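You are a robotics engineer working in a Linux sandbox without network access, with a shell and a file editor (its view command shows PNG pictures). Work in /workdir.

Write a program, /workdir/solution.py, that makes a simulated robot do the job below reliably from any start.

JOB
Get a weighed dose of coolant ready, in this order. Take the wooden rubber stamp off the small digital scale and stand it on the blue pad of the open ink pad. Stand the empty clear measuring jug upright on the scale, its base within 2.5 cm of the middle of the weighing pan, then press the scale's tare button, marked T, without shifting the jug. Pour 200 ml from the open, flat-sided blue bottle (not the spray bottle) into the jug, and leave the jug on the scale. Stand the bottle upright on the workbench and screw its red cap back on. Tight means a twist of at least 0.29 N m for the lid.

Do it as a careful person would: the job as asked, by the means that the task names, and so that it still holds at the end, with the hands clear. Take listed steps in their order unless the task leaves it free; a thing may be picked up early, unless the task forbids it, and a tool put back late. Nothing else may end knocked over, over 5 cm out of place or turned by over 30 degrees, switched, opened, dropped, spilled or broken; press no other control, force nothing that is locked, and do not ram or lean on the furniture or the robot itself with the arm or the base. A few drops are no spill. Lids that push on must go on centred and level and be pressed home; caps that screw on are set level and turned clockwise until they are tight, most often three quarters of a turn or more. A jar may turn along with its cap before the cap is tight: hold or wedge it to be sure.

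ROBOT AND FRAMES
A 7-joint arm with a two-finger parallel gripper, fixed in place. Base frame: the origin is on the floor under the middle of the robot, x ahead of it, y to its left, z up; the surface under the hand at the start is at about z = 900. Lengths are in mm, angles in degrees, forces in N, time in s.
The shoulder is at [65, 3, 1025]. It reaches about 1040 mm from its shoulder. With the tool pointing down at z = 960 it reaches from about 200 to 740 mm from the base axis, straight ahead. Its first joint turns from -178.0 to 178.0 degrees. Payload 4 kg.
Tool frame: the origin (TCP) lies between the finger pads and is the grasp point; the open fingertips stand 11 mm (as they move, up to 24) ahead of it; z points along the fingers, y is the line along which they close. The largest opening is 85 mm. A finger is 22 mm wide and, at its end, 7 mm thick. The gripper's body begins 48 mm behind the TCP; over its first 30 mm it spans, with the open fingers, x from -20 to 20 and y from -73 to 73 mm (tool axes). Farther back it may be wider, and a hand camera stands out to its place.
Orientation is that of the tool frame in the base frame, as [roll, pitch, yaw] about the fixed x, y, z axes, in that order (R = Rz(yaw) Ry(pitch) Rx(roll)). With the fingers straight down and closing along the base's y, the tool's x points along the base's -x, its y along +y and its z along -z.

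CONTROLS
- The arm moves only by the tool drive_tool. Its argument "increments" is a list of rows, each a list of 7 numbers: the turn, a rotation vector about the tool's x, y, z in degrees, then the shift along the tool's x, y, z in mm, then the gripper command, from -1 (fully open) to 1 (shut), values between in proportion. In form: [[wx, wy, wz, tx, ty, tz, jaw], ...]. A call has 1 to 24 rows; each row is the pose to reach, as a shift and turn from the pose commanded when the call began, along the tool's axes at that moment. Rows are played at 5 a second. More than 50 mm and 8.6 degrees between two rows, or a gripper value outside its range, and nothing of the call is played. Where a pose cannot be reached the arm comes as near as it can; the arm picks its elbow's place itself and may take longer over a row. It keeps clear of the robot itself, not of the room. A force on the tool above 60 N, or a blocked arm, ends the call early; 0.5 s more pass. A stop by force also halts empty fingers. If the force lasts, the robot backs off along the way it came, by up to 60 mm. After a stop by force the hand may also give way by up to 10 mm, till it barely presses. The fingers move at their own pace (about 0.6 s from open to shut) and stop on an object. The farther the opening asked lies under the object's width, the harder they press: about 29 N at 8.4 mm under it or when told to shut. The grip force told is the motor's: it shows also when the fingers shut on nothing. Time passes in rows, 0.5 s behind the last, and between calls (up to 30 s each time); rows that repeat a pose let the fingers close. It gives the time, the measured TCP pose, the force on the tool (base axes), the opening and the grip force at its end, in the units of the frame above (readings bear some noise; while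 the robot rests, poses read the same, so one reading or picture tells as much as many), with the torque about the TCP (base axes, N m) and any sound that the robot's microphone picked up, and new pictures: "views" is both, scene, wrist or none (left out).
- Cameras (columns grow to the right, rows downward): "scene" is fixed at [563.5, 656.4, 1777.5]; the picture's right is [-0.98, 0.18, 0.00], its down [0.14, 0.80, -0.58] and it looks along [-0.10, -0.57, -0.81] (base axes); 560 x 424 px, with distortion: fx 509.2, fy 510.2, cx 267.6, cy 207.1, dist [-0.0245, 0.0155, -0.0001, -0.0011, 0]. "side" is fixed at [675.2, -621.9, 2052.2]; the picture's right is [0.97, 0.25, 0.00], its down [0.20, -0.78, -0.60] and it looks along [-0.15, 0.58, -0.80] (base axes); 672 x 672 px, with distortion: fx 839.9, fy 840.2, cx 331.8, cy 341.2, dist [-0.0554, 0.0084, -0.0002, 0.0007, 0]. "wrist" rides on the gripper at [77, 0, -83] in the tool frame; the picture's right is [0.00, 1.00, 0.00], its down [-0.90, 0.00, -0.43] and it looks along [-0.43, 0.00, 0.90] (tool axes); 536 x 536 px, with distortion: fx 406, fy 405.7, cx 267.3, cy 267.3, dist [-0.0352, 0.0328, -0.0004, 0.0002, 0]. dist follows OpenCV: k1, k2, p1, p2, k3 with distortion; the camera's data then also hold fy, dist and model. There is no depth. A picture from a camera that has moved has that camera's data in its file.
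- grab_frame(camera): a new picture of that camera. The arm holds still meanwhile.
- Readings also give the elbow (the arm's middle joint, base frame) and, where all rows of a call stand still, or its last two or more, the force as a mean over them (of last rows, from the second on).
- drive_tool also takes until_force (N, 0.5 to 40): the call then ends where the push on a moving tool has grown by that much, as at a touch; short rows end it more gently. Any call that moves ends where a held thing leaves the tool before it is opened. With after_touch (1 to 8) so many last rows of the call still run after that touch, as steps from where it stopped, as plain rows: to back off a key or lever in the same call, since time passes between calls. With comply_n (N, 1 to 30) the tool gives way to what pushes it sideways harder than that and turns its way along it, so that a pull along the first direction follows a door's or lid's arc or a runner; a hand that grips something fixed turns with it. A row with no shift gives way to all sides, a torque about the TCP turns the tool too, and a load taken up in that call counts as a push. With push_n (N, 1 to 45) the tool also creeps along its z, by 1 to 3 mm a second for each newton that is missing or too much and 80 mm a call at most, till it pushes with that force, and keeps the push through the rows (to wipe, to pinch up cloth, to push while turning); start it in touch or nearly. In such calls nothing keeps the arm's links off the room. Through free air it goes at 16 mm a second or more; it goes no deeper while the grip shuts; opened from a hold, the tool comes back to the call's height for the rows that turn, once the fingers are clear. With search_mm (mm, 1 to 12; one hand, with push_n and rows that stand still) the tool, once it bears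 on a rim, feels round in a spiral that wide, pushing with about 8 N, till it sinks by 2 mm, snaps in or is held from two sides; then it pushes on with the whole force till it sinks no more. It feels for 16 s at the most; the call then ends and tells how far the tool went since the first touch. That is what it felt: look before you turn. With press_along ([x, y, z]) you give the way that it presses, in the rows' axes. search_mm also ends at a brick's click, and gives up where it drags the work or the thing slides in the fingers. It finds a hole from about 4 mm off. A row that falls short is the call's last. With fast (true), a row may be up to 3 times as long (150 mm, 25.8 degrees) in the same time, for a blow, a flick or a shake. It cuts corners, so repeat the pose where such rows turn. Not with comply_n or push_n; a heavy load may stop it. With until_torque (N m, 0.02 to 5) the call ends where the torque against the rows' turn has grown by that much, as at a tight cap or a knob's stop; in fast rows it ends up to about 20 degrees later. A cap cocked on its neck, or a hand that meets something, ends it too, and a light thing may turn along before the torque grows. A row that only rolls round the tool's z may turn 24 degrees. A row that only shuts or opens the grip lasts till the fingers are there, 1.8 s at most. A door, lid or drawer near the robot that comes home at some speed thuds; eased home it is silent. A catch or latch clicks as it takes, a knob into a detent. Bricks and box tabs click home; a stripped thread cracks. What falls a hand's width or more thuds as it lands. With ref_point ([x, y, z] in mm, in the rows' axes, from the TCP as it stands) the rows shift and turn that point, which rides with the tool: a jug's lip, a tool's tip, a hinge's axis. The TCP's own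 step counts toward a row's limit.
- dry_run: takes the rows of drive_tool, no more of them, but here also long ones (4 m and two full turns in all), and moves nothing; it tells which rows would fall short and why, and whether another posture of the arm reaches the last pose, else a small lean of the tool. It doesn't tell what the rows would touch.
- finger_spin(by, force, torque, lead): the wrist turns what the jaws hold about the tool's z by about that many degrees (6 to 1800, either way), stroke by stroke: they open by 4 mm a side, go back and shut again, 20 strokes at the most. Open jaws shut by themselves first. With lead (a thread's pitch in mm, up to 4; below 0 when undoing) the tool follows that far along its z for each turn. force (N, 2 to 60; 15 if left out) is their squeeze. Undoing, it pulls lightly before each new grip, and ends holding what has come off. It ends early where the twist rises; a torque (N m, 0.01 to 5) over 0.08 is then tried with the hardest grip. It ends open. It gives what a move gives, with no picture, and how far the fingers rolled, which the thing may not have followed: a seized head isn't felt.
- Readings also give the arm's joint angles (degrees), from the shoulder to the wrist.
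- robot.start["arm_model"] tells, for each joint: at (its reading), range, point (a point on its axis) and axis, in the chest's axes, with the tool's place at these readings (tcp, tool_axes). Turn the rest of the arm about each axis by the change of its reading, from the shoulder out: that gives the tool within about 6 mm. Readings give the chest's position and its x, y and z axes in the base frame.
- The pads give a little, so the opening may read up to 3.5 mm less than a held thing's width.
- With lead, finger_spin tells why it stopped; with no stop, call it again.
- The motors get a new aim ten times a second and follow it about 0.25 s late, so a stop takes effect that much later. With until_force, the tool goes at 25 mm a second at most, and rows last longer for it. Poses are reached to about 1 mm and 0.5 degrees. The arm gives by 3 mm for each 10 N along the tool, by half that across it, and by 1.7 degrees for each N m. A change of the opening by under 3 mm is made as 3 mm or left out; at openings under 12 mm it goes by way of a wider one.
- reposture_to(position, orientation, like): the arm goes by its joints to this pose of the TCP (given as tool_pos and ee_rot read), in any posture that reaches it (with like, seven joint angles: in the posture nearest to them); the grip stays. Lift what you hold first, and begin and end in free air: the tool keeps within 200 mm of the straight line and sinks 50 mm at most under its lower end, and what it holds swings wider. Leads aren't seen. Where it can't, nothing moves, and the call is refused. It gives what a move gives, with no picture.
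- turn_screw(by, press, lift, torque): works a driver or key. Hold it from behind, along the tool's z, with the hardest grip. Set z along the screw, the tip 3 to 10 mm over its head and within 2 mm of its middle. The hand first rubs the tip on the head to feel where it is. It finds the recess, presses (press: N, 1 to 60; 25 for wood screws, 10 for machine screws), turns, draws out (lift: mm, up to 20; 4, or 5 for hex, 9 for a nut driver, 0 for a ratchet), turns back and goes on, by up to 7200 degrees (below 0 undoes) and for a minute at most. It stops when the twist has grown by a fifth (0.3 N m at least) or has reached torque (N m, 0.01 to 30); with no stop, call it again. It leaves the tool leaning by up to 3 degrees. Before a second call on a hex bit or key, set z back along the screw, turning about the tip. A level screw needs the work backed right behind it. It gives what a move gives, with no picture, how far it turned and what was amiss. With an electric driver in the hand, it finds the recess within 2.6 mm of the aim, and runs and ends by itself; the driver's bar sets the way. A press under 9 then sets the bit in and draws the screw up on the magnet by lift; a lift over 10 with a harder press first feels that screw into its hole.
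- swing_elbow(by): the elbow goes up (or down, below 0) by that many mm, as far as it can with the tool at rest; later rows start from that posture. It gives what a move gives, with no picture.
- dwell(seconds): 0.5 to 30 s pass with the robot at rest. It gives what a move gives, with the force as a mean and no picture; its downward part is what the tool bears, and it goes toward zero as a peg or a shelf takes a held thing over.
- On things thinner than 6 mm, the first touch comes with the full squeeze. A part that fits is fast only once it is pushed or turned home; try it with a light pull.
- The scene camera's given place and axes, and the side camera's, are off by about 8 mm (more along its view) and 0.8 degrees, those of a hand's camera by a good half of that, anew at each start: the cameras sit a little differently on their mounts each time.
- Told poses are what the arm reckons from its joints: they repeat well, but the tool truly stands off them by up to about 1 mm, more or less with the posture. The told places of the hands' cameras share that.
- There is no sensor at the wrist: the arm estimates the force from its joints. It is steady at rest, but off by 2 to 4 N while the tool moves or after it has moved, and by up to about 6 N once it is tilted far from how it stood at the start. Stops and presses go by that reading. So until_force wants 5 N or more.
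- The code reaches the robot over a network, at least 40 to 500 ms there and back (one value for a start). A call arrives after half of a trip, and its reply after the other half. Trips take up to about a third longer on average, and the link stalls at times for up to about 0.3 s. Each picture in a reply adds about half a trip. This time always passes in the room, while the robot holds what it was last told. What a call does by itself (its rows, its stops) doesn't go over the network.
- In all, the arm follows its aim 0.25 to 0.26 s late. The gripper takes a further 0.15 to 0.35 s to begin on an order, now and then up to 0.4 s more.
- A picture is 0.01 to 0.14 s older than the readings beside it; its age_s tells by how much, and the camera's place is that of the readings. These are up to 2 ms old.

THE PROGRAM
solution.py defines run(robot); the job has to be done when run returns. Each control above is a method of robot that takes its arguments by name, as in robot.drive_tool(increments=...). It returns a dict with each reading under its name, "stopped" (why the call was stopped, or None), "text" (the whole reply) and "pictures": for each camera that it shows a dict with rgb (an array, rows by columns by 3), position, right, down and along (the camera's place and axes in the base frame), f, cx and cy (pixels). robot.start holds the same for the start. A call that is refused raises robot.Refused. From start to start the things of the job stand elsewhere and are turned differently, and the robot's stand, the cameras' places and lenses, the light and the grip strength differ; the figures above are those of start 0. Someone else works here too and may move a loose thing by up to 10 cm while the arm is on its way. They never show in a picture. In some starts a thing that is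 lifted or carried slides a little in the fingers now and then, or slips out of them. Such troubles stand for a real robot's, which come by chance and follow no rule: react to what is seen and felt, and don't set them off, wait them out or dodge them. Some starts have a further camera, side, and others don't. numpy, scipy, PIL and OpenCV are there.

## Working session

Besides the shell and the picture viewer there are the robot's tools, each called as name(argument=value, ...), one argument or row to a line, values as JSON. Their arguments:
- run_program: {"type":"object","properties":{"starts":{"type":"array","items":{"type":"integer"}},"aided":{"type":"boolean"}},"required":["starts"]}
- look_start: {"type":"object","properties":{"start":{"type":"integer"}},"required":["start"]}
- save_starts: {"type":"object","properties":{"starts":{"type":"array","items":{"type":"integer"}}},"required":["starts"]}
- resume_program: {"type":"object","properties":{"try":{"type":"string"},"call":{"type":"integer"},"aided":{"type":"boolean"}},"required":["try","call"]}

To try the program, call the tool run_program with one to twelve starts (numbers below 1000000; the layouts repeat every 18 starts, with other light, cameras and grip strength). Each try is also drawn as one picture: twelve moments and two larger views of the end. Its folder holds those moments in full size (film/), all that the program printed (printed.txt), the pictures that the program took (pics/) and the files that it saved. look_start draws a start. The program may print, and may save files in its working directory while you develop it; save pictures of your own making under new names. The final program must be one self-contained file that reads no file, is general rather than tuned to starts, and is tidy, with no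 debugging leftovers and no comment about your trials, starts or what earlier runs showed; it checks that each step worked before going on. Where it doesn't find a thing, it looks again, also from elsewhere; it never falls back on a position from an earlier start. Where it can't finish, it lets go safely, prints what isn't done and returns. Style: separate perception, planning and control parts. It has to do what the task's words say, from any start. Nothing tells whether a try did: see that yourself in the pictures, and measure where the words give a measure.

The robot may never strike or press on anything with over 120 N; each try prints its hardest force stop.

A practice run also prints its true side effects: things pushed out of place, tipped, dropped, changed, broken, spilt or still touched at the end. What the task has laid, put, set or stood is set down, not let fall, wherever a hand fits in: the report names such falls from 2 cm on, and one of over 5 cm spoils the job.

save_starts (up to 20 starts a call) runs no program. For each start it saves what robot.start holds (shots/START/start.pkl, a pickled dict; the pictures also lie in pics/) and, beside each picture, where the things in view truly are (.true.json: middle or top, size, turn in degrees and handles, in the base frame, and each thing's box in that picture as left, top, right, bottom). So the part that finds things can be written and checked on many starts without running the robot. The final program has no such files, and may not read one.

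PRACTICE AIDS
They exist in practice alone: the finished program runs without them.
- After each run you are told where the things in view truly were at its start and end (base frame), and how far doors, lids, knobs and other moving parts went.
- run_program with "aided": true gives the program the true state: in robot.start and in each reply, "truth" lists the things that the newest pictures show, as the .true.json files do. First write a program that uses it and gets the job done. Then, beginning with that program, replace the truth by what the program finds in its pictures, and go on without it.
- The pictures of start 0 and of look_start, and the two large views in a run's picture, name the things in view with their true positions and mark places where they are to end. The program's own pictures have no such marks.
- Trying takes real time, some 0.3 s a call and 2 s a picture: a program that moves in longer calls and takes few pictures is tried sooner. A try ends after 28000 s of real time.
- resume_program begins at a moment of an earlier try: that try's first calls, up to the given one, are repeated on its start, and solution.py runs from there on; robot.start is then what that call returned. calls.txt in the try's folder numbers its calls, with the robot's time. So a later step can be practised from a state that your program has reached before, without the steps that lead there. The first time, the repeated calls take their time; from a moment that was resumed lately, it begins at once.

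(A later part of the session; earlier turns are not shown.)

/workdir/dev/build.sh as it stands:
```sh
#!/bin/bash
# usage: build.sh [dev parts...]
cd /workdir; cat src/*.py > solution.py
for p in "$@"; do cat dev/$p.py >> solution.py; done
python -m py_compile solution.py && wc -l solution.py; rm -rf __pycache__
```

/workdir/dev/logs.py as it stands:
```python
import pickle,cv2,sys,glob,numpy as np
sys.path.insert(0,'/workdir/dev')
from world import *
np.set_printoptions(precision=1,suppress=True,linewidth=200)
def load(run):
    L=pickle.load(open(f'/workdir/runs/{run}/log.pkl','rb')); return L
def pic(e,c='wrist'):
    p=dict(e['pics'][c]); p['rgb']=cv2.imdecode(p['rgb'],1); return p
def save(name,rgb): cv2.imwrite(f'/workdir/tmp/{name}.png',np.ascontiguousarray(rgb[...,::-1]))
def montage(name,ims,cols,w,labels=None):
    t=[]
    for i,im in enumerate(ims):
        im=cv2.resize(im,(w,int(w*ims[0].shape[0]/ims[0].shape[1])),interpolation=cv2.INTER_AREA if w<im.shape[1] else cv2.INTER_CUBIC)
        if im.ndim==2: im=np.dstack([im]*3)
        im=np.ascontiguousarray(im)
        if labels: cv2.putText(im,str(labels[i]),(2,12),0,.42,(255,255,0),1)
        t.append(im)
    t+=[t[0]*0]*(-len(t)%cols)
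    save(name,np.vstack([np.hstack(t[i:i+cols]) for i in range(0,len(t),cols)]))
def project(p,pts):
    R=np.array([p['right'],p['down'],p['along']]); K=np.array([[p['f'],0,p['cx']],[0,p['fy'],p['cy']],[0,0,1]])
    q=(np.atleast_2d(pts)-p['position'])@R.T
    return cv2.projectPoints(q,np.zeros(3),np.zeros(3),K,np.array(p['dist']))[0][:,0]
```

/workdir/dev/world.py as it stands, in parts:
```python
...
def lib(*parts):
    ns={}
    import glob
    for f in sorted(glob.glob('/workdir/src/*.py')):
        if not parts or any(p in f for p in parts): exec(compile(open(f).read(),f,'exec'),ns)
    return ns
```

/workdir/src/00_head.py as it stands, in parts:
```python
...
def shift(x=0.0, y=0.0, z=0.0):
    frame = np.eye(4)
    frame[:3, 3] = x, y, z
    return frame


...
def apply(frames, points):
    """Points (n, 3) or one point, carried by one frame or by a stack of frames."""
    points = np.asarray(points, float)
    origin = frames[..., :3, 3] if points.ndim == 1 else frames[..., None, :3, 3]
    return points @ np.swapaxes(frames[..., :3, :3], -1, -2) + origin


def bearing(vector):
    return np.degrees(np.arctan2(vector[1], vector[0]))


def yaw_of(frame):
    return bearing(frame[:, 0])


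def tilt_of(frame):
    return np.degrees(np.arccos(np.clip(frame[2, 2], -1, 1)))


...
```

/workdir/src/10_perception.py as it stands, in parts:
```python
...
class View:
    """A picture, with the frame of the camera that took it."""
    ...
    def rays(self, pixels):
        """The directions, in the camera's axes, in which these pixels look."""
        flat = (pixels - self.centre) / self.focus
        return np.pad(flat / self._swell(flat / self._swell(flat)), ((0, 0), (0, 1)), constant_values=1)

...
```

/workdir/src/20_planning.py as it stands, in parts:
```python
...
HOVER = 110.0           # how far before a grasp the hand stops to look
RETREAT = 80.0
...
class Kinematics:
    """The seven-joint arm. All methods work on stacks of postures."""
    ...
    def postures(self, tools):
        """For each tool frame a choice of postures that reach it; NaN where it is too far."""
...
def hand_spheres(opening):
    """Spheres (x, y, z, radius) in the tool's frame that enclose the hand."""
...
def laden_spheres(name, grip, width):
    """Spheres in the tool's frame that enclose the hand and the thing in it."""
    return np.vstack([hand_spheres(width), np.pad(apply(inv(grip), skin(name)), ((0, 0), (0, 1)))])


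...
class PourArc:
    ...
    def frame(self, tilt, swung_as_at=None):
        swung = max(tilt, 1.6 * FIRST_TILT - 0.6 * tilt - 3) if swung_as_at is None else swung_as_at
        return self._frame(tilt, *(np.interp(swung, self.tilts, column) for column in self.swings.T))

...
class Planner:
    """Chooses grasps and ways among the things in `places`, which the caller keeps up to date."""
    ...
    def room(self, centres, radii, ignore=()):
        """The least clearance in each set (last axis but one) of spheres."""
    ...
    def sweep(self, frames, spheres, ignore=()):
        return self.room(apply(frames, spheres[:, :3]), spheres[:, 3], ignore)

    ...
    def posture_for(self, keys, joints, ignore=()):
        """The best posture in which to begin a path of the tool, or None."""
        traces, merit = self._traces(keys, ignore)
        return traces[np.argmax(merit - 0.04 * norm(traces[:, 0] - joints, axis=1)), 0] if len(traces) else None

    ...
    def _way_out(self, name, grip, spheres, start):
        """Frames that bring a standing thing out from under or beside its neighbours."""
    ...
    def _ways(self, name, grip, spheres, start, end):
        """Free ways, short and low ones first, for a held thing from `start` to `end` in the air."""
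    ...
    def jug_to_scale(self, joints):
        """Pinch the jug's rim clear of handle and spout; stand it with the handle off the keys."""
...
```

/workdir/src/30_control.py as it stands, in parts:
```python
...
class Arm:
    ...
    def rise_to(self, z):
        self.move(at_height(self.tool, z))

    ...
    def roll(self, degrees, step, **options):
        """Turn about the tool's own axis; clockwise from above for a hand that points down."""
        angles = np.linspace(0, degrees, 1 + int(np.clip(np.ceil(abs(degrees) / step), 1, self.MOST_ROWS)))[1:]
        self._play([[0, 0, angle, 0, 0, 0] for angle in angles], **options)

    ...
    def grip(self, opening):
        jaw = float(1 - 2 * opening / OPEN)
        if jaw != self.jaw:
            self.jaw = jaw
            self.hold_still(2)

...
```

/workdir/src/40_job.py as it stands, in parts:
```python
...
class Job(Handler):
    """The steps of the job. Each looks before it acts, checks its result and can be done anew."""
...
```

```bash
cd /workdir && cat > tmp/t13.py <<'E'
import sys,time; sys.path.insert(0,'/workdir/dev')
from logs import *
ns=lib(); globals().update({k:v for k,v in ns.items() if k not in('load',)})
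L=load('014_start10'); e=L[-1]; P=dict(e['places']); K=Kinematics(L[0]['rep']['chest position']); pl=Planner(K,P); q=np.array(e['rep']['joint angles'])
S=inv(P['scale']); print({n:(apply(S,f[:3,3])[:2].round().tolist(),round(yaw_of(S@f))) for n,f in P.items()}, apply(S,[0,0,900.]))
def tr(name,options,opening,joints,above):
    start=P[name]; costs,grips,goals=(np.array(c) for c in zip(*options))
    keys=np.stack([start@grips@shift(z=-HOVER),start@grips,shift(z=above)@goals@grips,goals@grips,goals@grips@shift(z=-RETREAT)],1)
    slack=K.slack(K.postures(keys)).max(-1); room=pl.sweep(keys,hand_spheres(opening),(name,))
    print(len(keys),'reach',(slack>2).sum(0),(slack>2).all(1).sum(),'room',(room>5).sum(0),'both',((slack>2)&(room>5)).all(1).sum())
    ok=np.where((slack[:,:2]>2).all(1))[0]; seen=set()
    for i in ok[np.argsort(-room[ok,:2].min(1))]:
        k=(round(bearing(grips[i][:3,3])),round(180-tilt_of(grips[i])),round(yaw_of(grips[i])))
        if k in seen: continue
        seen.add(k); print(k,'slack',slack[i],'room',room[i],pl.posture_for(keys[i],q,(name,)) is not None)
        if len(seen)>12: break
pl.transfer=tr; pl.jug_to_scale(q)
montage('m',[pic(x)['rgb'] for x in L if 'wrist' in x['pics']][1:7],6,220)
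E
python tmp/t13.py
```

```text
{'scale': ([0.0, -0.0], 0), 'pad': ([322.0, 152.0], 129), 'stamp': ([322.0, 152.0], -51), 'bottle': ([15.0, 296.0], 95), 'cap': ([-81.0, 342.0], -45), 'jug': ([300.0, 409.0], 72), 'folder': ([-134.0, 492.0], 0), 'spray': ([385.0, -145.0], -64)} [-464.    73.9    0. ]
576 reach [ 32  40 511 545 479] 32 room [468 292 576 576 576] both 12
(-123, 35, -33) slack [12.1  7.5 28.6 21.7 27.7] room [82.1 45.6 90.  90.  90. ] True
(-138, 35, -48) slack [23.3 19.  30.5 23.8 30.7] room [69.6 35.4 90.  90.  90. ] True
(-148, 35, -58) slack [26.5 22.6 42.1 43.1 34.3] room [57.3 27.9 90.  90.  90. ] True
(93, 35, 3) slack [18.8 19.3 44.  37.9 44.4] room [ 14.4 -14.   90.   90.   90. ] True
(78, 35, -12) slack [25.9 23.6 52.3 46.3 50.1] room [ 10.2 -31.2  90.   90.   90. ] True
(63, 35, -27) slack [27.  23.2 46.1 52.8 39.4] room [  6.9 -31.2  90.   90.   90. ] True
(48, 35, -42) slack [22.4 18.1 35.3 41.8 27.9] room [  6.9 -31.2  90.   90.   90. ] True
(38, 35, -52) slack [15.4 11.  28.  34.5 19.9] room [  6.9 -31.2  90.   90.   90. ] True
```

View /workdir/shots/10/pics/000_side.png

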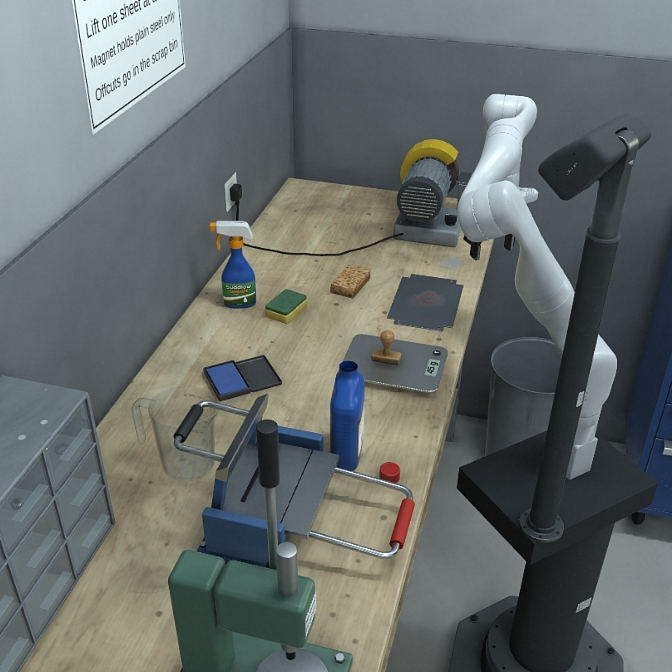

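```bash
cd /workdir && cat > tmp/t15.py <<'E'
import sys,time; sys.path.insert(0,'/workdir/dev')
from logs import *
import truth as TR
ns=lib(); globals().update({k:v for k,v in ns.items() if k not in('load',)})
v=View(TR.start(10)['pictures']['side'])
for px in [(540,163),(565,200),(628,116),(650,135),(600,238),(545,520)]:
    d=v.frame[:3,:3]@v.rays(np.array([px],float))[0]; print(px,[ (v.frame[:3,3]+d*(y-v.frame[1,3])/d[1]).round() for y in (120,182,240)])
print(v.frame[:3,3],[TR.start(n)['pictures']['scene']['position'] for n in range(18)])
L=load('014_start10'); e=L[-1]; P=dict(e['places']); K=Kinematics(L[0]['rep']['chest position']); pl=Planner(K,P); q=np.array(e['rep']['joint angles'])
S=inv(P['scale'])
def carry(name,grip,width,start,end,joints,before,after):
    sp=laden_spheres(name,grip,width); out=pl._way_out(name,grip,sp,start); ws=list(itertools.islice(pl._ways(name,grip,sp,start,end),6))
    print('out',[apply(S,o[:3,3]) for o in out],len(ws))
    for w in ws[:2]: print('    ',[apply(S,o[:3,3]).round() for o in w],K.slack(K.postures(w@grip)).max(-1))
pl.carry=carry; pl.jug_to_scale(q)
E
python tmp/t15.py | head -24 | cut -c1-600
```

```text
(540, 163) [array([ 164.,  120., 1429.]), array([  99.,  182., 1466.]), array([  39.,  240., 1501.])]
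(565, 200) [array([  90.,  120., 1388.]), array([  30.,  182., 1428.]), array([ -26.,  240., 1465.])]
(628, 116) [array([ -11.,  120., 1573.]), array([ -65.,  182., 1601.]), array([-115.,  240., 1627.])]
(650, 135) [array([ -60.,  120., 1559.]), array([-110.,  182., 1588.]), array([-158.,  240., 1616.])]
(600, 238) [array([  -4.,  120., 1358.]), array([ -58.,  182., 1399.]), array([-108.,  240., 1438.])]
(545, 520) [array([-11., 120., 685.]), array([-65., 182., 768.]), array([-115.,  240.,  845.])]
[-883.7 1129.1 2034.6] [array([ 563.5,  656.4, 1777.5]), array([  30. ,  662.8, 1648.4]), array([ 669.5,  257.9, 1735.8]), array([ 511.9, -337.5, 1645.9]), array([ 995.4, -104.1, 1783.7]), array([-399.6, -741.7, 1893. ]), array([ 854.3, -453.9, 1653.3]), array([ 477.3, -365.6, 1754.7]), array([ 803.7, -424.2, 1755.1]), array([ 770.9,   36.8, 1749.8]), array([-152.1, 1026.6, 1611.6]), array([ 986.4, -138.8, 1744.7]), array([  66.6,  741.1, 1735.8]), array([ 222. ,  866.2, 1646.3]), array([  564.3, -1216.9,  1827.1]), array([ 130.6,  613.3, 1682. ]), array([ 848. ,  705.7, 1743.2]), array([ 640.
out [array([300.2, 408.7,   9. ]), array([346.7, 390.4,   9. ])] 6
     [array([300., 409.,   9.]), array([347., 390.,   9.]), array([347., 390.,  55.]), array([ 0., -0., 63.])] [ 17.9   1.8 -99.   30.5]
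     [array([300., 409.,   9.]), array([347., 390.,   9.]), array([347., 390.,  55.]), array([139.,  51.,  63.]), array([ 0., -0., 63.])] [ 17.9   1.8 -99.   47.4  30.5]
out [array([300.2, 408.7,   9. ]), array([346.7, 390.4,   9. ])] 6
     [array([300., 409.,   9.]), array([347., 390.,   9.]), array([347., 390.,  55.]), array([ 0., -0., 63.])] [21.5  9.6 -3.5 33.1]
     [array([300., 409.,   9.]), array([347., 390.,   9.]), array([347., 390.,  55.]), array([139.,  51.,  63.]), array([ 0., -0., 63.])] [21.5  9.6 -3.5 49.1 33.1]
out [array([300.2, 408.7,   9. ]), array([346.7, 390.4,   9. ])] 6
     [array([300., 409.,   9.]), array([347., 390.,   9.]), array([347., 390.,  55.]), array([ 0., -0., 63.])] [  5.7 -99.  -99.   28.6]
     [array([300., 409.,   9.]), array([347., 390.,   9.]), array([347., 390.,  55.]), array([139.,  51.,  63.]), array([ 0., -0., 63.])] [  5.7 -99.  -99.   47.7  28.6]
out [array([300.2, 408.7,   9. ]), array([346.7, 390.4,   9. ])] 6
     [array([300., 409.,   9.]), array([347., 390.,   9.]), array([347., 390.,  55.]), array([ 0., -0., 63.])] [ 17.9   1.8 -99.   43.7]
     [array([300., 409.,   9.]), array([347., 390.,   9.]), array([347., 390., 110.]), array([  0.,  -0., 110.]), array([ 0., -0., 63.])] [ 17.9   1.8 -99.   42.   43.7]
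out [array([300.2, 408.7,   9. ]), array([346.7, 390.4,   9. ])] 6
     [array([300., 409.,   9.]), array([347., 390.,   9.]), array([347., 390.,  55.]), array([ 0., -0., 63.])] [ 17.9   1.8 -99.   30.2]
     [array([300., 409.,   9.]), array([347., 390.,   9.]), array([347., 390.,  55.]), array([139.,  51.,  63.]), array([ 0., -0., 63.])] [ 17.9   1.8 -99.   50.   30.2]
out [array([300.2, 408.7,   9. ]), array([346.7, 390.4,   9. ])] 6
     [array([300., 409.,   9.]), array([347., 390.,   9.]), array([347., 390.,  55.]), array([ 0., -0., 63.])] [21.5  9.6 -3.5 28.8]
```

```bash
cd /workdir && cat > tmp/t16.py <<'E'
import sys,time; sys.path.insert(0,'/workdir/dev')
from logs import *
ns=lib(); globals().update({k:v for k,v in ns.items() if k not in('load',)})
for r in sys.argv[1:]:
    L=load(r); print(r)
    for i,e in enumerate(L):
        if ('seat_cap' in e['where'] or 'screw_cap' in e['where']) and e['name']!='grab_frame':
            R=e['rep']; b,l=e['T']['coolant bottle'],e['T']['lid']; kw={k:round(v,2) for k,v in e['kw'].items() if k not in('increments','views')}
            print(' ',i,e['where'].split('/')[2],e['where'].split('/')[3],kw,'tool-neck',np.array(R['tool_pos'])-[*b['centre'][:2],900],'F',R['wrist_force'],'Mz',R['moment'][2],'q7',round(R['joint angles'][6]),(R['stopped'] or '')[:50], [x[:110] for x in R['text'].split('\n') if 'search' in x or 'felt' in x] or '')
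    idx=[i for i,e in enumerate(L) if 'put_cap_on' in e['where'] and e['pics']]
    for i in idx[2:]:
        e=L[i]; b,l=e['T']['coolant bottle'],e['T']['lid']; print('   pic',i,'bottle',b['centre'],b['yaw'],'est',L[i+1]['places']['bottle'][:2,3]-b['centre'][:2],'lid-tool',np.array(l['centre'])-e['rep']['tool_pos'],l.get('yaw'),l.get('tilt'),l['foot_top_z'],{k:v for k,v in l.items() if k not in('centre','yaw','tilt','foot_top_z','name','size','box','handles')})
E
python tmp/t16.py 014_start3 014_start6 014_start14 | cut -c1-300
```

```text
014_start3
  163 seat_cap advance {} tool-neck [ -0.7   1.6 259.4] F [-1.7, -0.1, 1.2] Mz 0.12 q7 153  
  164 seat_cap feel {'until_force': 6} tool-neck [ -0.7   1.4 251.9] F [0.7, -1.8, 1.0] Mz 0.05 q7 153 stopped in row 8: the force on the tool changed by 
  165 seat_cap hold_still {'push_n': 14, 'search_mm': 6} tool-neck [ -2.9   3.4 253.2] F [-3.4, -3.1, 10.2] Mz 0.04 q7 153  
  193 seat_cap advance {} tool-neck [ -0.3   0.4 260.4] F [-3.1, -2.4, 2.4] Mz 0.06 q7 154  
  194 seat_cap feel {'until_force': 6} tool-neck [ -0.5   0.5 252.4] F [1.9, -1.2, 3.7] Mz 0.15 q7 153 stopped in row 7: the force on the tool changed by 
  195 seat_cap hold_still {'push_n': 14, 'search_mm': 6} tool-neck [  4.    1.6 238.4] F [-4.4, -2.5, 9.3] Mz 0.07 q7 154  
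  196 screw_cap regrip_cap {'push_n': 2} tool-neck [  3.8   2.  238.3] F [-3.3, -1.3, 4.3] Mz 0.08 q7 154  
  197 screw_cap regrip_cap {} tool-neck [  8.7   3.  237.6] F [-0.4, -2.9, 0.6] Mz 0.1 q7 154  
  198 screw_cap regrip_cap {} tool-neck [  9.6   3.  238.1] F [-0.3, -2.5, -0.5] Mz 0.14 q7 160  
  199 screw_cap regrip_cap {} tool-neck [  1.8   1.4 234.2] F [0.4, -2.0, 0.9] Mz 0.16 q7 159  
  200 screw_cap regrip_cap {} tool-neck [  1.8   0.4 234. ] F [-1.1, -1.3, -0.1] Mz 0.18 q7 159  
  201 screw_cap hold_still {'push_n': 29.0} tool-neck [  1.6   0.3 234. ] F [0.3, -2.3, 25.7] Mz 0.16 q7 159  
  202 screw_cap roll {'push_n': 29.0, 'until_torque': 0.33} tool-neck [  0.3   1.6 230.1] F [-0.7, -2.5, 28.7] Mz 0.47 q7 -148  
  203 screw_cap regrip_cap {'push_n': 2} tool-neck [  0.9   1.1 230.4] F [0.5, -1.5, 5.0] Mz 0.15 q7 -149  
  204 screw_cap regrip_cap {} tool-neck [  1.1   1.2 228.2] F [0.4, -1.1, 2.0] Mz 0.1 q7 -149  
  205 screw_cap regrip_cap {} tool-neck [  1.1   1.6 228.5] F [-1.4, -2.2, 1.3] Mz 0.06 q7 137  
  206 screw_cap regrip_cap {} tool-neck [  1.1   1.  234.1] F [-1.2, -1.1, -0.1] Mz 0.08 q7 137  
  207 screw_cap regrip_cap {} tool-neck [  1.4   0.5 234.3] F [-1.3, -1.9, 0.6] Mz 0.06 q7 137  
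  208 screw_cap hold_still {'push_n': 29.0} tool-neck [  1.1   0.1 234.2] F [-0.4, -4.4, 26.5] Mz 0.14 q7 137  
  209 screw_cap roll {'push_n': 29.0, 'until_torque': 0.33} tool-neck [ -0.7  -1.7 233.5] F [0.5, -1.8, 1.3] Mz 0.18 q7 7 stopped in row 11: the torque grew by the amount a 
  210 screw_cap hold_still {'push_n': 29.0} tool-neck [ -1.   -1.8 233.4] F [1.2, -1.6, 25.3] Mz 0.22 q7 7  
  211 screw_cap roll {'push_n': 29.0} tool-neck [ -0.9  -1.3 233.2] F [-0.4, -0.9, 29.5] Mz 0.48 q7 -13  
  212 screw_cap hold_still {'push_n': 2} tool-neck [ -0.9  -1.2 233.1] F [-1.1, 0.8, 4.1] Mz 0.21 q7 -14  
  220 screw_cap regrip_cap {} tool-neck [ -3.5  -4.  283.3] F [-1.6, -2.5, 2.0] Mz 0.07 q7 154  
  221 screw_cap regrip_cap {} tool-neck [ -3.6  -4.  283.3] F [-1.4, -0.7, 0.8] Mz 0.15 q7 160  
  222 screw_cap regrip_cap {} tool-neck [  1.    0.9 234.7] F [-0.9, -2.8, 3.0] Mz 0.03 q7 158  
  223 screw_cap regrip_cap {} tool-neck [  1.1   0.7 234.4] F [-0.4, -2.2, 2.5] Mz -0.03 q7 158  
  224 screw_cap hold_still {'push_n': 29.0} tool-neck [  0.8   0.6 234.3] F [-0.1, -2.7, 27.1] Mz 0.02 q7 158  
  225 screw_cap roll {'push_n': 29.0, 'until_torque': 0.33} tool-neck [  0.5  -0.2 234.3] F [-0.4, -2.1, 4.2] Mz 0.02 q7 145 stopped in row 2: the torque grew by the amount as 
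  226 screw_cap hold_still {'push_n': 29.0} tool-neck [  0.4   0.  234. ] F [0.7, -4.4, 26.2] Mz 0.03 q7 145  
  227 screw_cap roll {'push_n': 29.0} tool-neck [  1.   -0.5 233.9] F [0.1, -3.1, 25.4] Mz 0.31 q7 125  
  228 screw_cap hold_still {'push_n': 2} tool-neck [  1.5  -0.2 234.2] F [-1.1, -1.8, 2.6] Mz 0.06 q7 124  
   pic 158 bottle [416.0, 363.0, 1011.0] 0.0 est [0.  1.4] lid-tool [ -0.1  -0.7 -17.6] 0.0 0 [1010.0, 1032.0] {}
   pic 162 bottle [416.0, 363.0, 1011.0] 0.0 est [-0.4  2. ] lid-tool [  1.1   0.5 -17.4] 141.0 0 [1154.0, 1176.0] {}
   pic 182 bottle [417.0, 364.0, 1011.0] 1.0 est [-1.4  1. ] lid-tool [   0.9   -1.8 -128.2] 0.0 0 [900.0, 922.0] {}
   pic 184 bottle [417.0, 364.0, 1011.0] 1.0 est [-1.4  1. ] lid-tool [  0.8  -2.  -62.4] 0.0 0 [900.0, 922.0] {}
   pic 188 bottle [417.0, 364.0, 1011.0] 1.0 est [-1.4  1. ] lid-tool [ -0.3   0.1 -18.9] -1.0 0 [1009.0, 1031.0] {}
   pic 192 bottle [417.0, 364.0, 1011.0] 1.0 est [-0.4  1. ] lid-tool [  0.   -0.2 -18.2] 140.0 0 [1154.0, 1176.0] {}
   pic 215 bottle [417.0, 368.0, 1011.0] 131.0 est [-0.4 -3. ] lid-tool [  0.6   1.8 -67.3] 9.0 0 [1105.0, 1127.0] {}
   pic 219 bottle [417.0, 368.0, 1011.0] 131.0 est [1.2 0.8] lid-tool [  3.6   4.2 -67.3] 9.0 0 [1105.0, 1127.0] {}
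   pic 231 bottle [416.0, 370.0, 1011.0] 96.0 est [ 2.2 -1.2] lid-tool [ -1.6   0.6 -66.9] -26.0 0 [1105.0, 1127.0] {}
014_start6
  182 seat_cap advance {} tool-neck [  1.    1.3 260.4] F [0.2, -0.7, -0.8] Mz 0.03 q7 158  
  183 seat_cap feel {'until_force': 6} tool-neck [  0.5   1.3 252.5] F [0.4, 0.3, 0.1] Mz 0.0 q7 158 stopped in row 8: the force on the tool changed by 
  184 seat_cap hold_still {'push_n': 14, 'search_mm': 6} tool-neck [ -1.5   4.6 252.9] F [2.7, 2.1, 6.9] Mz 0.0 q7 158  
  212 seat_cap advance {} tool-neck [  0.3   0.9 261. ] F [-1.2, -0.9, 0.1] Mz 0.02 q7 158  
  213 seat_cap feel {'until_force': 6} tool-neck [  0.8   1.1 252.4] F [-1.1, -1.1, 0.9] Mz -0.04 q7 158 stopped in row 8: the force on the tool changed by 
  214 seat_cap hold_still {'push_n': 14, 'search_mm': 6} tool-neck [  0.8  -0.5 237.1] F [0.6, 0.0, 2.4] Mz 0.03 q7 157 stopped in row 4: it sank and bears again, or is h 
  215 screw_cap hold_still {'push_n': 22.7} tool-neck [  0.7  -0.5 237. ] F [-0.9, -0.9, 21.9] Mz -0.01 q7 157  
  216 screw_cap roll {'push_n': 22.7, 'until_torque': 0.33} tool-neck [ -0.5   1.5 231.3] F [-1.1, 3.3, -0.9] Mz -0.03 q7 -105 stopped in row 21: the torque grew by the amount a 
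  217 screw_cap hold_still {'push_n': 23.47} tool-neck [ -0.6   1.3 231. ] F [-3.6, 2.7, 22.2] Mz 0.05 q7 -105  
  218 screw_cap roll {'push_n': 23.47} tool-neck [ -0.5   0.5 229. ] F [-1.7, 0.1, 20.4] Mz 0.4 q7 -125  
  219 screw_cap hold_still {'push_n': 2} tool-neck [  0.5   0.6 229.1] F [-2.3, 0.1, 3.4] Mz 0.21 q7 -125  
  227 screw_cap regrip_cap {} tool-neck [ -0.4   2.1 280.9] F [1.1, 1.0, -0.4] Mz -0.14 q7 158  
  228 screw_cap regrip_cap {} tool-neck [ -0.5   2.2 281.1] F [0.7, 0.5, -1.3] Mz -0.18 q7 160  
  229 screw_cap regrip_cap {} tool-neck [  4.3   1.1 233.6] F [0.1, 0.2, 1.6] Mz 0.06 q7 160  
  230 screw_cap regrip_cap {} tool-neck [  4.1  -0.2 234.1] F [-0.6, -0.8, 1.0] Mz -0.02 q7 160  
  231 screw_cap hold_still {'push_n': 22.89} tool-neck [  4.    0.3 233.9] F [-2.0, -2.7, 22.1] Mz 0.03 q7 160  
  232 screw_cap roll {'push_n': 22.89, 'until_torque': 0.33} tool-neck [  6.5   2.8 213.8] F [0.2, -2.2, 22.0] Mz 0.2 q7 -150  
  233 screw_cap regrip_cap {'push_n': 2} tool-neck [  6.4   3.  213.8] F [0.1, -1.7, 3.0] Mz 0.0 q7 -150  
  234 screw_cap regrip_cap {} tool-neck [  6.4   2.9 213.8] F [0.2, 0.0, -1.9] Mz -0.04 q7 -150  
  235 screw_cap regrip_cap {} tool-neck [  5.9   4.  210.9] F [0.0, 0.9, -0.8] Mz 0.02 q7 129  
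  236 screw_cap regrip_cap {} tool-neck [  6.3   3.8 235.1] F [0.6, 1.5, -1.2] Mz 0.07 q7 129  
  237 screw_cap regrip_cap {} tool-neck [  4.3   0.5 235.2] F [-0.9, 0.3, -1.2] Mz 0.21 q7 129  
  238 screw_cap hold_still {'push_n': 22.7} tool-neck [  3.6  -0.1 235.2] F [-2.2, -2.4, 22.0] Mz -0.05 q7 129  
  239 screw_cap roll {'push_n': 22.7, 'until_torque': 0.33} tool-neck [ -1.2  -3.6 233.1] F [0.5, 0.7, 0.1] Mz -0.12 q7 69 stopped in row 6: the torque grew by the amount as 
  240 screw_cap hold_still {'push_n': 23.28} tool-neck [ -1.4  -3.6 232.8] F [-1.2, 0.4, 21.5] Mz 0.07 q7 69  
  241 screw_cap roll {'push_n': 23.28} tool-neck [ -2.8  -3.2 231.7] F [-2.9, 0.7, 21.6] Mz 0.31 q7 49  
  242 screw_cap hold_still {'push_n': 2} tool-neck [ -2.5  -3.2 231.8] F [-2.1, 1.9, 3.5] Mz 0.1 q7 49  
   pic 177 bottle [529.0, 29.0, 1011.0] -120.0 est [0.6 1.6] lid-tool [  0.    0.4 -19. ] 46.0 0 [1009.0, 1032.0] {}
   pic 181 bottle [529.0, 29.0, 1011.0] -120.0 est [0.6 1.6] lid-tool [  0.3  -0.5 -18.7] -116.0 0 [1151.0, 1174.0] {}
   pic 201 bottle [529.0, 29.0, 1011.0] -121.0 est [0.6 1.6] lid-tool [  -1.6   -1.6 -127.7] 46.0 0 [900.0, 922.0] {}
   pic 203 bottle [529.0, 29.0, 1011.0] -121.0 est [0.6 1.6] lid-tool [ -0.3  -0.7 -63.1] 46.0 0 [900.0, 922.0] {}
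   pic 207 bottle [529.0, 29.0, 1011.0] -121.0 est [0.6 1.6] lid-tool [  1.   -1.4 -19. ] 46.0 0 [1009.0, 1031.0] {}
   pic 211 bottle [529.0, 29.0, 1011.0] -121.0 est [0.2 1. ] lid-tool [ -1.3   0.7 -18.7] -115.0 0 [1151.0, 1173.0] {}
   pic 222 bottle [530.0, 28.0, 1011.0] -159.0 est [-0.8  2. ] lid-tool [ -0.6  -1.3 -61.7] -50.0 0 [1105.0, 1127.0] {}
   pic 226 bottle [530.0, 28.0, 1011.0] -159.0 est [4.2 1. ] lid-tool [  0.4  -2.  -64.8] -50.0 0 [1105.0, 1127.0] {}
   pic 245 bottle [537.0, 35.0, 1011.0] -170.0 est [-2.8 -6. ] lid-tool [  1.8   4.1 -63.8] -63.0 0 [1105.0, 1127.0] {}
014_start14
  209 seat_cap advance {} tool-neck [  0.7   0.1 259.9] F [0.2, 1.5, 1.4] Mz 0.0 q7 158  
  210 seat_cap feel {'until_force': 6} tool-neck [  1.2   0.3 251.8] F [-0.9, 0.7, 1.7] Mz 0.16 q7 158 stopped in row 7: the force on the tool changed by 
  211 seat_cap hold_still {'push_n': 14, 'search_mm': 6} tool-neck [  3.3   4.  252.1] F [0.2, -1.2, 9.7] Mz 0.04 q7 158  
  239 seat_cap advance {} tool-neck [  0.1   0.6 261.2] F [0.5, 1.3, 1.2] Mz 0.05 q7 158  
  240 seat_cap feel {'until_force': 6} tool-neck [  0.1   0.4 252.3] F [-0.4, 2.9, 1.3] Mz 0.08 q7 158 stopped in row 9: the force on the tool changed by 
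  241 seat_cap hold_still {'push_n': 14, 'search_mm': 6} tool-neck [ -0.9   0.7 236.9] F [-0.3, 2.3, 1.9] Mz -0.06 q7 158 stopped in row 4: it sank and bears again, or is h 
  242 screw_cap hold_still {'push_n': 20.37} tool-neck [ -1.1   1.  236.8] F [-1.8, 2.4, 20.5] Mz -0.05 q7 158  
  243 screw_cap roll {'push_n': 20.37, 'until_torque': 0.33} tool-neck [ -0.7  -0.4 233.2] F [1.0, 0.4, 1.2] Mz -0.05 q7 -108 stopped in row 21: the torque grew by the amount a 
  244 screw_cap hold_still {'push_n': 20.18} tool-neck [ -0.8  -0.4 233.1] F [-1.3, 1.7, 20.7] Mz 0.0 q7 -107  
  245 screw_cap roll {'push_n': 20.18} tool-neck [ -1.7  -0.6 233.1] F [-0.4, 0.5, 19.2] Mz 0.18 q7 -128  
  246 screw_cap hold_still {'push_n': 2} tool-neck [ -1.5  -0.3 233.2] F [0.6, -0.2, 2.1] Mz -0.04 q7 -128  
  254 screw_cap regrip_cap {} tool-neck [  1.1   3.2 280.6] F [0.2, -0.3, 0.6] Mz -0.03 q7 158  
  255 screw_cap regrip_cap {} tool-neck [  1.5   3.2 280.5] F [0.1, -0.5, 0.6] Mz 0.04 q7 160  
  256 screw_cap regrip_cap {} tool-neck [  4.8  -3.5 234.3] F [-1.0, 0.2, 2.2] Mz -0.04 q7 160  
  257 screw_cap regrip_cap {} tool-neck [  3.4  -3.8 234.6] F [-1.3, -0.3, 2.0] Mz -0.08 q7 160  
  258 screw_cap hold_still {'push_n': 20.08} tool-neck [  3.4  -4.1 234.3] F [-1.6, -0.8, 18.8] Mz -0.01 q7 160  
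  259 screw_cap roll {'push_n': 20.08, 'until_torque': 0.33} tool-neck [  1.4  -5.5 234.3] F [-0.2, 0.8, 1.3] Mz -0.08 q7 133 stopped in row 3: the torque grew by the amount as 
  260 screw_cap hold_still {'push_n': 20.27} tool-neck [  1.5  -5.4 234.3] F [-2.9, 1.0, 19.4] Mz -0.05 q7 133  
  261 screw_cap roll {'push_n': 20.27} tool-neck [ -1.3  -5.3 234.2] F [-2.1, 1.1, 19.5] Mz 0.19 q7 113  
  262 screw_cap hold_still {'push_n': 2} tool-neck [ -0.9  -5.2 234.3] F [-1.1, 1.8, 3.8] Mz 0.01 q7 112  
   pic 204 bottle [431.0, -267.0, 1011.0] -163.0 est [2.6 1.8] lid-tool [ -0.8   1.  -17.1] 5.0 0 [1010.0, 1033.0] {}
   pic 208 bottle [431.0, -267.0, 1011.0] -163.0 est [ 1.2 -0.2] lid-tool [  1.1  -1.1 -17.8] -153.0 0 [1152.0, 1174.0] {}
   pic 228 bottle [431.0, -267.0, 1011.0] -163.0 est [ 1.2 -0.2] lid-tool [  -2.4   -0.5 -128.2] 8.0 0 [900.0, 922.0] {}
   pic 230 bottle [431.0, -267.0, 1011.0] -163.0 est [ 1.2 -0.2] lid-tool [ -2.1   0.5 -62.8] 8.0 0 [900.0, 922.0] {}
   pic 234 bottle [431.0, -267.0, 1011.0] -163.0 est [ 1.2 -0.2] lid-tool [  0.4   0.9 -17.9] 9.0 0 [1010.0, 1032.0] {}
   pic 238 bottle [431.0, -267.0, 1011.0] -163.0 est [ 0.6 -0.2] lid-tool [  1.2  -1.2 -18.2] -152.0 1 [1151.0, 1173.0] {}
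   pic 249 bottle [431.0, -268.0, 1011.0] 148.0 est [0.6 0.8] lid-tool [  0.5   0.1 -63.6] -96.0 0 [1105.0, 1127.0] {}
   pic 253 bottle [431.0, -268.0, 1011.0] 148.0 est [ 5.  -3.4] lid-tool [ -1.1  -3.1 -64.3] -96.0 0 [1105.0, 1127.0] {}
   pic 265 bottle [438.0, -266.0, 1011.0] 98.0 est [-2.  -5.4] lid-tool [  1.7   5.1 -64. ] -147.0 0 [1105.0, 1127.0] {}
```

```bash
cd /workdir && ls runs | paste -s | cut -c1-900; ls runs/014_start14; cat dev/e5.py dev/e6.py; for r in runs/00[5-9]* runs/010*; do echo $r; head -30 $r/printed.txt | cut -c1-170 | grep -i -E 'Mz|mom|torq|push' | head -14; done | head -70
```

```text
002_start0	003_start0	004_start0	005_start0	006_start0	007_start0	008_start0	009_start0	010_start0	011_start1	011_start2	011_start3	012_start1	012_start2	012_start3	012_start4	012_start5	012_start6	014_start10	014_start13	014_start14	014_start16	014_start17	014_start2	014_start3	014_start4	014_start5	014_start6	014_start7	014_start9
calls.txt
film
film.png
log.pkl
pics
printed.txt
solution.py
trace.txt
def extra(a):
    return [l for l in a.rep['text'].split('\n') if l.split(':')[0] not in('clock','tool_pos','ee_rot','wrist_force','moment','finger_gap','finger_force','joint angles','elbow','chest position','chest axes') and not l.startswith('joints allow')]
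def run(robot):
    a=Arm(robot)
    B=np.array([432,174,900.]); C=np.array([380,270,900.])
    a.move([360,300,1200],hand(140,0)); a.move([380,270,1060],hand(170,12)); a.show('over'); a.snap(tag='cap')
    a.grip(60); R=hand(170,0); a.move(C+Z*29,R,until_force=8); a.show('at'); a.grip(0,4); a.show('grip'); a.snap(tag='held')
    a.move(C+Z*280); a.move(B+Z*280,hand(185,0)); a.show('over'); a.snap(tag='over'); a.move(B+Z*258,hand(185,0)); a.snap(tag='over'); print(a.T['lid'])
    a.move(B+Z*215,until_force=6); a.show('touch'); a.snap(tag='touch'); print(a.T['lid'],extra(a))
    for k in range(4):
        a.take(robot.drive_tool(increments=[[0,0,10*i,0,0,0,1] for i in range(1,9)],push_n=15,until_torque=.4)); a.show('turn'); a.snap(tag='turn'); print(a.T['lid'],a.T['coolant bottle'],extra(a))
        if a.rep['stopped']: break
    for k in range(4):
        if a.rep['stopped']: break
        if k==0:
            a.take(robot.drive_tool(increments=[[0,0,0,0,0,-4,1]])); a.grip(60,3); a.take(robot.drive_tool(increments=[[0,0,-20*i,0,0,0,a.jaw] for i in range(1,17)])); a.grip(0,4); a.show('regrip')
        a.take(robot.drive_tool(increments=[[0,0,10*i,0,0,0,1] for i in range(1,9)],push_n=15,until_torque=.4)); a.show('turn'); a.snap(tag='turn'); print(a.T['lid'],a.T['coolant bottle'],extra(a))
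def extra(a):
    return [l[:60] for l in a.rep['text'].split('\n') if l.split(':')[0] not in('clock','tool_pos','ee_rot','wrist_force','moment','finger_gap','finger_force','joint angles','elbow','chest position','chest axes') and not l.startswith('joints allow')]
def run(robot):
    a=Arm(robot)
    def st(tag):
        r=a.rep;L=a.T['lid'];B=a.T['coolant bottle']
        print(tag,r['tool_pos'],r['ee_rot'],r['wrist_force'],r['moment'],r['finger_gap'],'rel',(L['yaw']-B['yaw'])%360,'bottle',B['yaw'],B['tilt'],L['foot_top_z'][0],extra(a))
    a.take(robot.drive_tool(increments=[[0,0,0,0,0,-4,1]])); a.grip(60,3); a.take(robot.drive_tool(increments=[[0,0,-20*i,0,0,0,a.jaw] for i in range(1,14)])); a.move([433,174,1134]); a.grip(0,4); a.snap(); st('regrip')
    for push in (10,20,28,35,40,45):
        a.take(robot.drive_tool(increments=[[0,0,0,0,0,0,1]]*8,push_n=push,views='wrist')); st(f'push {push}')
        for k in range(3):
            a.take(robot.drive_tool(increments=[[0,0,2*i,0,0,0,1] for i in range(1,6)],push_n=push,views='wrist')); st('   turn')
        a.take(robot.drive_tool(increments=[[0,0,0,0,0,0,1]]*5)); st('   rest')
runs/005_start0
moment: [-0.06, 0.1, 0.0]
runs/006_start0
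runs/007_start0
runs/008_start0
runs/009_start0
runs/010_start0
push 10 [432.8, 174.0, 1134.1] [179.6, 0.1, 125.0] [0.5, -0.9, 10.6] [-0.23, 0.44, -0.01] 39.2 rel 24.0 bottle 31.0 0 1105.0 ['mean force: [0.94, -0.3, 9.92]']
push 20 [432.3, 174.5, 1134.1] [179.6, 0.0, 95.6] [-1.1, -2.0, 18.1] [0.0, 0.12, 0.31] 39.2 rel 24.0 bottle 2.0 0 1105.0 ['mean force: [-1.26, -1.45, 19.23]']
push 28 [432.1, 175.3, 1133.9] [179.5, -0.4, 65.5] [-1.2, -0.8, 28.6] [-0.01, 0.56, 0.32] 39.2 rel 20.0 bottle -25.0 0 1105.0 ['mean force: [-0.39, -0.79, 27.19]']
push 35 [432.2, 176.2, 1133.3] [179.6, -1.7, 35.5] [-2.2, -0.8, 35.9] [-0.09, -0.12, 0.3] 39.2 rel 16.0 bottle -50.0 0 1104.0 ['mean force: [-1.99, -0.75, 34.36]']
push 40 [433.6, 176.9, 1117.4] [-179.5, -1.9, 4.9] [-0.1, 1.1, 37.9] [-0.03, -0.04, 0.08] 38.8 rel 15.0 bottle -59.0 0 1104.0 ['mean force: [-0.37, 1.03, 37.81]']
push 45 [435.2, 177.1, 1113.2] [-179.1, -2.0, -24.7] [0.0, 3.7, 44.2] [-0.79, -0.21, 0.21] 39.2 rel 15.0 bottle -70.0 0 1105.0 ['mean force: [-0.01, 3.49, 44.5]']
```

```bash
cd /workdir && cut -c1-150 runs/010_start0/printed.txt | sed -E 's/\[4[0-9.]+, 1[0-9.]+, /[/; s/\[-?1[78][0-9.]+, -?[0-9.]+, /[/' | cut -c1-115; sed -n '240,247p' runs/014_start14/calls.txt | cut -c1-120; python - <<'E'
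import sys; sys.path.insert(0,'dev')
from logs import *
L=load('014_start14')
for i in (211,243): print(L[i]['rep']['text'][:700])
E
```

```text
regrip [1134.2] [125.0] [0.8, 1.1, -2.5] [-0.1, 0.27, -0.01] 39.2 rel 24.0 bottle 31.0 0 1105.0 ['mean force: [0.85
push 10 [1134.1] [125.0] [0.5, -0.9, 10.6] [-0.23, 0.44, -0.01] 39.2 rel 24.0 bottle 31.0 0 1105.0 ['mean force: [0
   turn [1134.0] [115.4] [-0.1, -0.1, 10.5] [-0.16, 0.43, 0.26] 39.2 rel 24.0 bottle 22.0 0 1105.0 []
   turn [1134.1] [105.5] [-2.0, 0.0, 11.3] [-0.15, 0.0, 0.2] 39.2 rel 24.0 bottle 12.0 0 1105.0 []
   turn [1134.1] [95.6] [-2.3, -0.7, 10.1] [0.06, 0.0, 0.26] 39.2 rel 24.0 bottle 2.0 0 1105.0 []
   rest [1134.1] [95.5] [-2.2, -0.7, 10.1] [0.06, 0.0, 0.24] 39.2 rel 24.0 bottle 2.0 0 1105.0 ['mean force: [-2.28
push 20 [1134.1] [95.6] [-1.1, -2.0, 18.1] [0.0, 0.12, 0.31] 39.2 rel 24.0 bottle 2.0 0 1105.0 ['mean force: [-1.26
   turn [1134.0] [85.6] [-2.5, -0.8, 20.5] [-0.1, 0.29, 0.31] 39.2 rel 22.0 bottle -6.0 0 1105.0 []
   turn [1134.0] [75.7] [0.7, 1.3, 19.0] [-0.31, 0.28, 0.31] 39.2 rel 21.0 bottle -15.0 0 1105.0 []
   turn [1134.0] [65.6] [0.2, -0.1, 21.2] [-0.02, 0.17, 0.36] 39.2 rel 20.0 bottle -25.0 0 1105.0 []
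   rest [1134.0] [65.5] [0.2, -0.1, 21.1] [-0.02, 0.18, 0.32] 39.2 rel 20.0 bottle -25.0 0 1105.0 ['mean force: [0.
push 28 [1133.9] [65.5] [-1.2, -0.8, 28.6] [-0.01, 0.56, 0.32] 39.2 rel 20.0 bottle -25.0 0 1105.0 ['mean force: [-
   turn [1133.8] [55.6] [-0.8, 0.3, 25.9] [0.1, 0.19, 0.44] 39.6 rel 18.0 bottle -32.0 0 1105.0 []
   turn [1133.6] [46.0] [-1.5, -1.8, 28.6] [0.32, -0.04, 0.52] 39.6 rel 16.0 bottle -40.0 0 1105.0 []
   turn [1133.5] [35.8] [-1.7, -0.5, 28.7] [-0.15, -0.13, 0.46] 39.2 rel 16.0 bottle -50.0 0 1104.0 []
   rest [1133.5] [35.6] [-1.8, -0.4, 28.6] [-0.14, -0.08, 0.37] 39.2 rel 16.0 bottle -50.0 0 1104.0 ['mean force: [
push 35 [1133.3] [35.5] [-2.2, -0.8, 35.9] [-0.09, -0.12, 0.3] 39.2 rel 16.0 bottle -50.0 0 1104.0 ['mean force: [-
   turn [1126.1] [25.3] [-1.9, 1.2, 29.1] [-0.12, -0.04, 0.16] 39.6 rel 15.0 bottle -50.0 0 1105.0 []
   turn [1123.4] [15.8] [-0.9, 3.5, 33.2] [-0.28, -0.15, 0.41] 39.2 rel 15.0 bottle -56.0 0 1104.0 []
   turn [1120.3] [5.6] [0.1, 0.7, 33.2] [0.01, -0.06, 0.41] 38.8 rel 15.0 bottle -59.0 0 1104.0 []
   rest [1120.2] [5.4] [-0.1, 1.1, 32.8] [-0.04, -0.02, 0.32] 38.8 rel 15.0 bottle -59.0 0 1104.0 ['mean force: [-0
push 40 [1117.4] [4.9] [-0.1, 1.1, 37.9] [-0.03, -0.04, 0.08] 38.8 rel 15.0 bottle -59.0 0 1104.0 ['mean force: [-0
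   turn [1113.5] [-4.4] [-1.2, 0.4, 38.1] [-0.07, 0.27, 0.17] 40.0 rel 15.0 bottle -60.0 0 1105.0 []
   turn [1113.1] [-14.4] [-2.1, 1.7, 38.9] [-0.06, -0.15, 0.36] 39.6 rel 15.0 bottle -63.0 0 1105.0 []
   turn [1113.2] [-24.4] [0.0, 4.5, 40.4] [-0.75, -0.29, 0.36] 39.2 rel 15.0 bottle -70.0 0 1105.0 []
   rest [1113.2] [-24.6] [0.0, 4.5, 40.3] [-0.74, -0.27, 0.29] 39.2 rel 15.0 bottle -70.0 0 1105.0 ['mean force: [-
push 45 [1113.2] [-24.7] [0.0, 3.7, 44.2] [-0.79, -0.21, 0.21] 39.2 rel 15.0 bottle -70.0 0 1105.0 ['mean force: [-
   turn [1113.1] [-33.9] [0.8, 0.8, 45.1] [-0.85, -0.1, 0.52] 39.6 rel 15.0 bottle -78.0 0 1104.0 []
   turn [1112.9] [-44.0] [-0.4, -0.2, 44.4] [-1.06, 0.21, 0.46] 39.6 rel 15.0 bottle -88.0 0 1104.0 []
   turn [1112.6] [-54.1] [-2.4, -3.0, 45.1] [-0.51, 0.11, 0.68] 39.6 rel 15.0 bottle -98.0 0 1105.0 []
   rest [1112.6] [-54.3] [-2.5, -2.3, 45.4] [-0.63, 0.24, 0.59] 39.6 rel 15.0 bottle -98.0 0 1104.0 ['mean force: [
240 402.2 s drive_tool
241 405.4 s drive_tool
242 406.6 s drive_tool
243 419.5 s drive_tool
244 420.7 s drive_tool
245 421.9 s drive_tool
246 423.1 s drive_tool
247 425.3 s drive_tool
clock: 346.8
tool_pos: [433.3, -262.0, 1152.1]
ee_rot: [179.9, 0.5, 130.7]
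wrist_force: [0.2, -1.2, 9.7]
mean force: [0.3, 1.0, 8.56]
moment: [-0.17, -0.08, 0.04]
finger_gap: 39.1
finger_force: 21.0
joint angles: [-50.4, 21.7, -25.7, 62.2, 9.4, 97.5, 158.4]
elbow: [153.0, -122.0, 1417.1]
joints allow a turn about the tool's z of: [360.0, -20.0]
the tool went since the first touch: [1.1, 4.6, 0.3]
chest position: [0.1, -0.1, 1024.7]
chest axes: [[1.0, 0.0, 0.0001], [0.0, 1.0, 0.0], [-0.0001, 0.0, 1.0]]
clock: 419.5
tool_pos: [430.3, -268.4, 1133.2]
ee_rot: [-179.5, 0.9, -152.6]
wrist_force: [1.0, 0.4, 1.2]
moment: [-0.16, 0.04, -0.05]
finger_gap: 38.9
finger_force: 20.8
joint angles: [-17.7, 20.1, 29.6, 67.7, -10.5, 93.8, -107.6]
elbow: [198.9, -51.2, 1418.9]
joints allow a turn about the tool's z of: [100.0, -300.0]
chest position: [0.2, -0.1, 1024.7]
chest axes: [[1.0, 0.0, 0.0], [0.0, 1.0, 0.0], [0.0, 0.0, 1.0]]
stopped in row 21: the torque grew by the amount asked; the commanded pose is now the measured one
```

```bash
cd /workdir && cat > dev/x1.py <<'E'


def dev_run(robot):
    job=Job(robot); a=job.arm; a.jaw=1.0
    def rel(): return (REC.T['lid']['yaw']-REC.T['coolant bottle']['yaw'])%360
    out=[]
    for k in range(10):
        a.roll(22,8,push_n=20); out.append(float(a.moment[2]))
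    print('free thread',out,np.mean(out)); out=[]
    for k in range(20):
        a.roll(3.5,1.5,push_n=20,views='wrist'); out.append((rel(),REC.T['coolant bottle']['yaw'],float(a.moment[2])))
    print('tighten',out)
    for push in (3,10):
        cw,ccw=[],[]
        for k in range(10):
            a.roll(-10,3,push_n=push); ccw.append(float(a.moment[2])); a.roll(10,3,push_n=push,views='wrist' if k==9 else 'none'); cw.append(float(a.moment[2]))
        print('push',push,a.force[2],cw,ccw,'half diff',(np.mean(cw)-np.mean(ccw))/2,'mid',(np.mean(cw)+np.mean(ccw))/2,rel())
    a.grip(60); cw,ccw=[],[]
    for k in range(10):
        a.roll(-10,3); ccw.append(float(a.moment[2])); a.roll(10,3); cw.append(float(a.moment[2]))
    print('air',a.force[2],cw,ccw,'half diff',(np.mean(cw)-np.mean(ccw))/2,'mid',(np.mean(cw)+np.mean(ccw))/2)
    a.rise_to(1200)
E
dev/build.sh rec x1
```

```text
1807 solution.py
```

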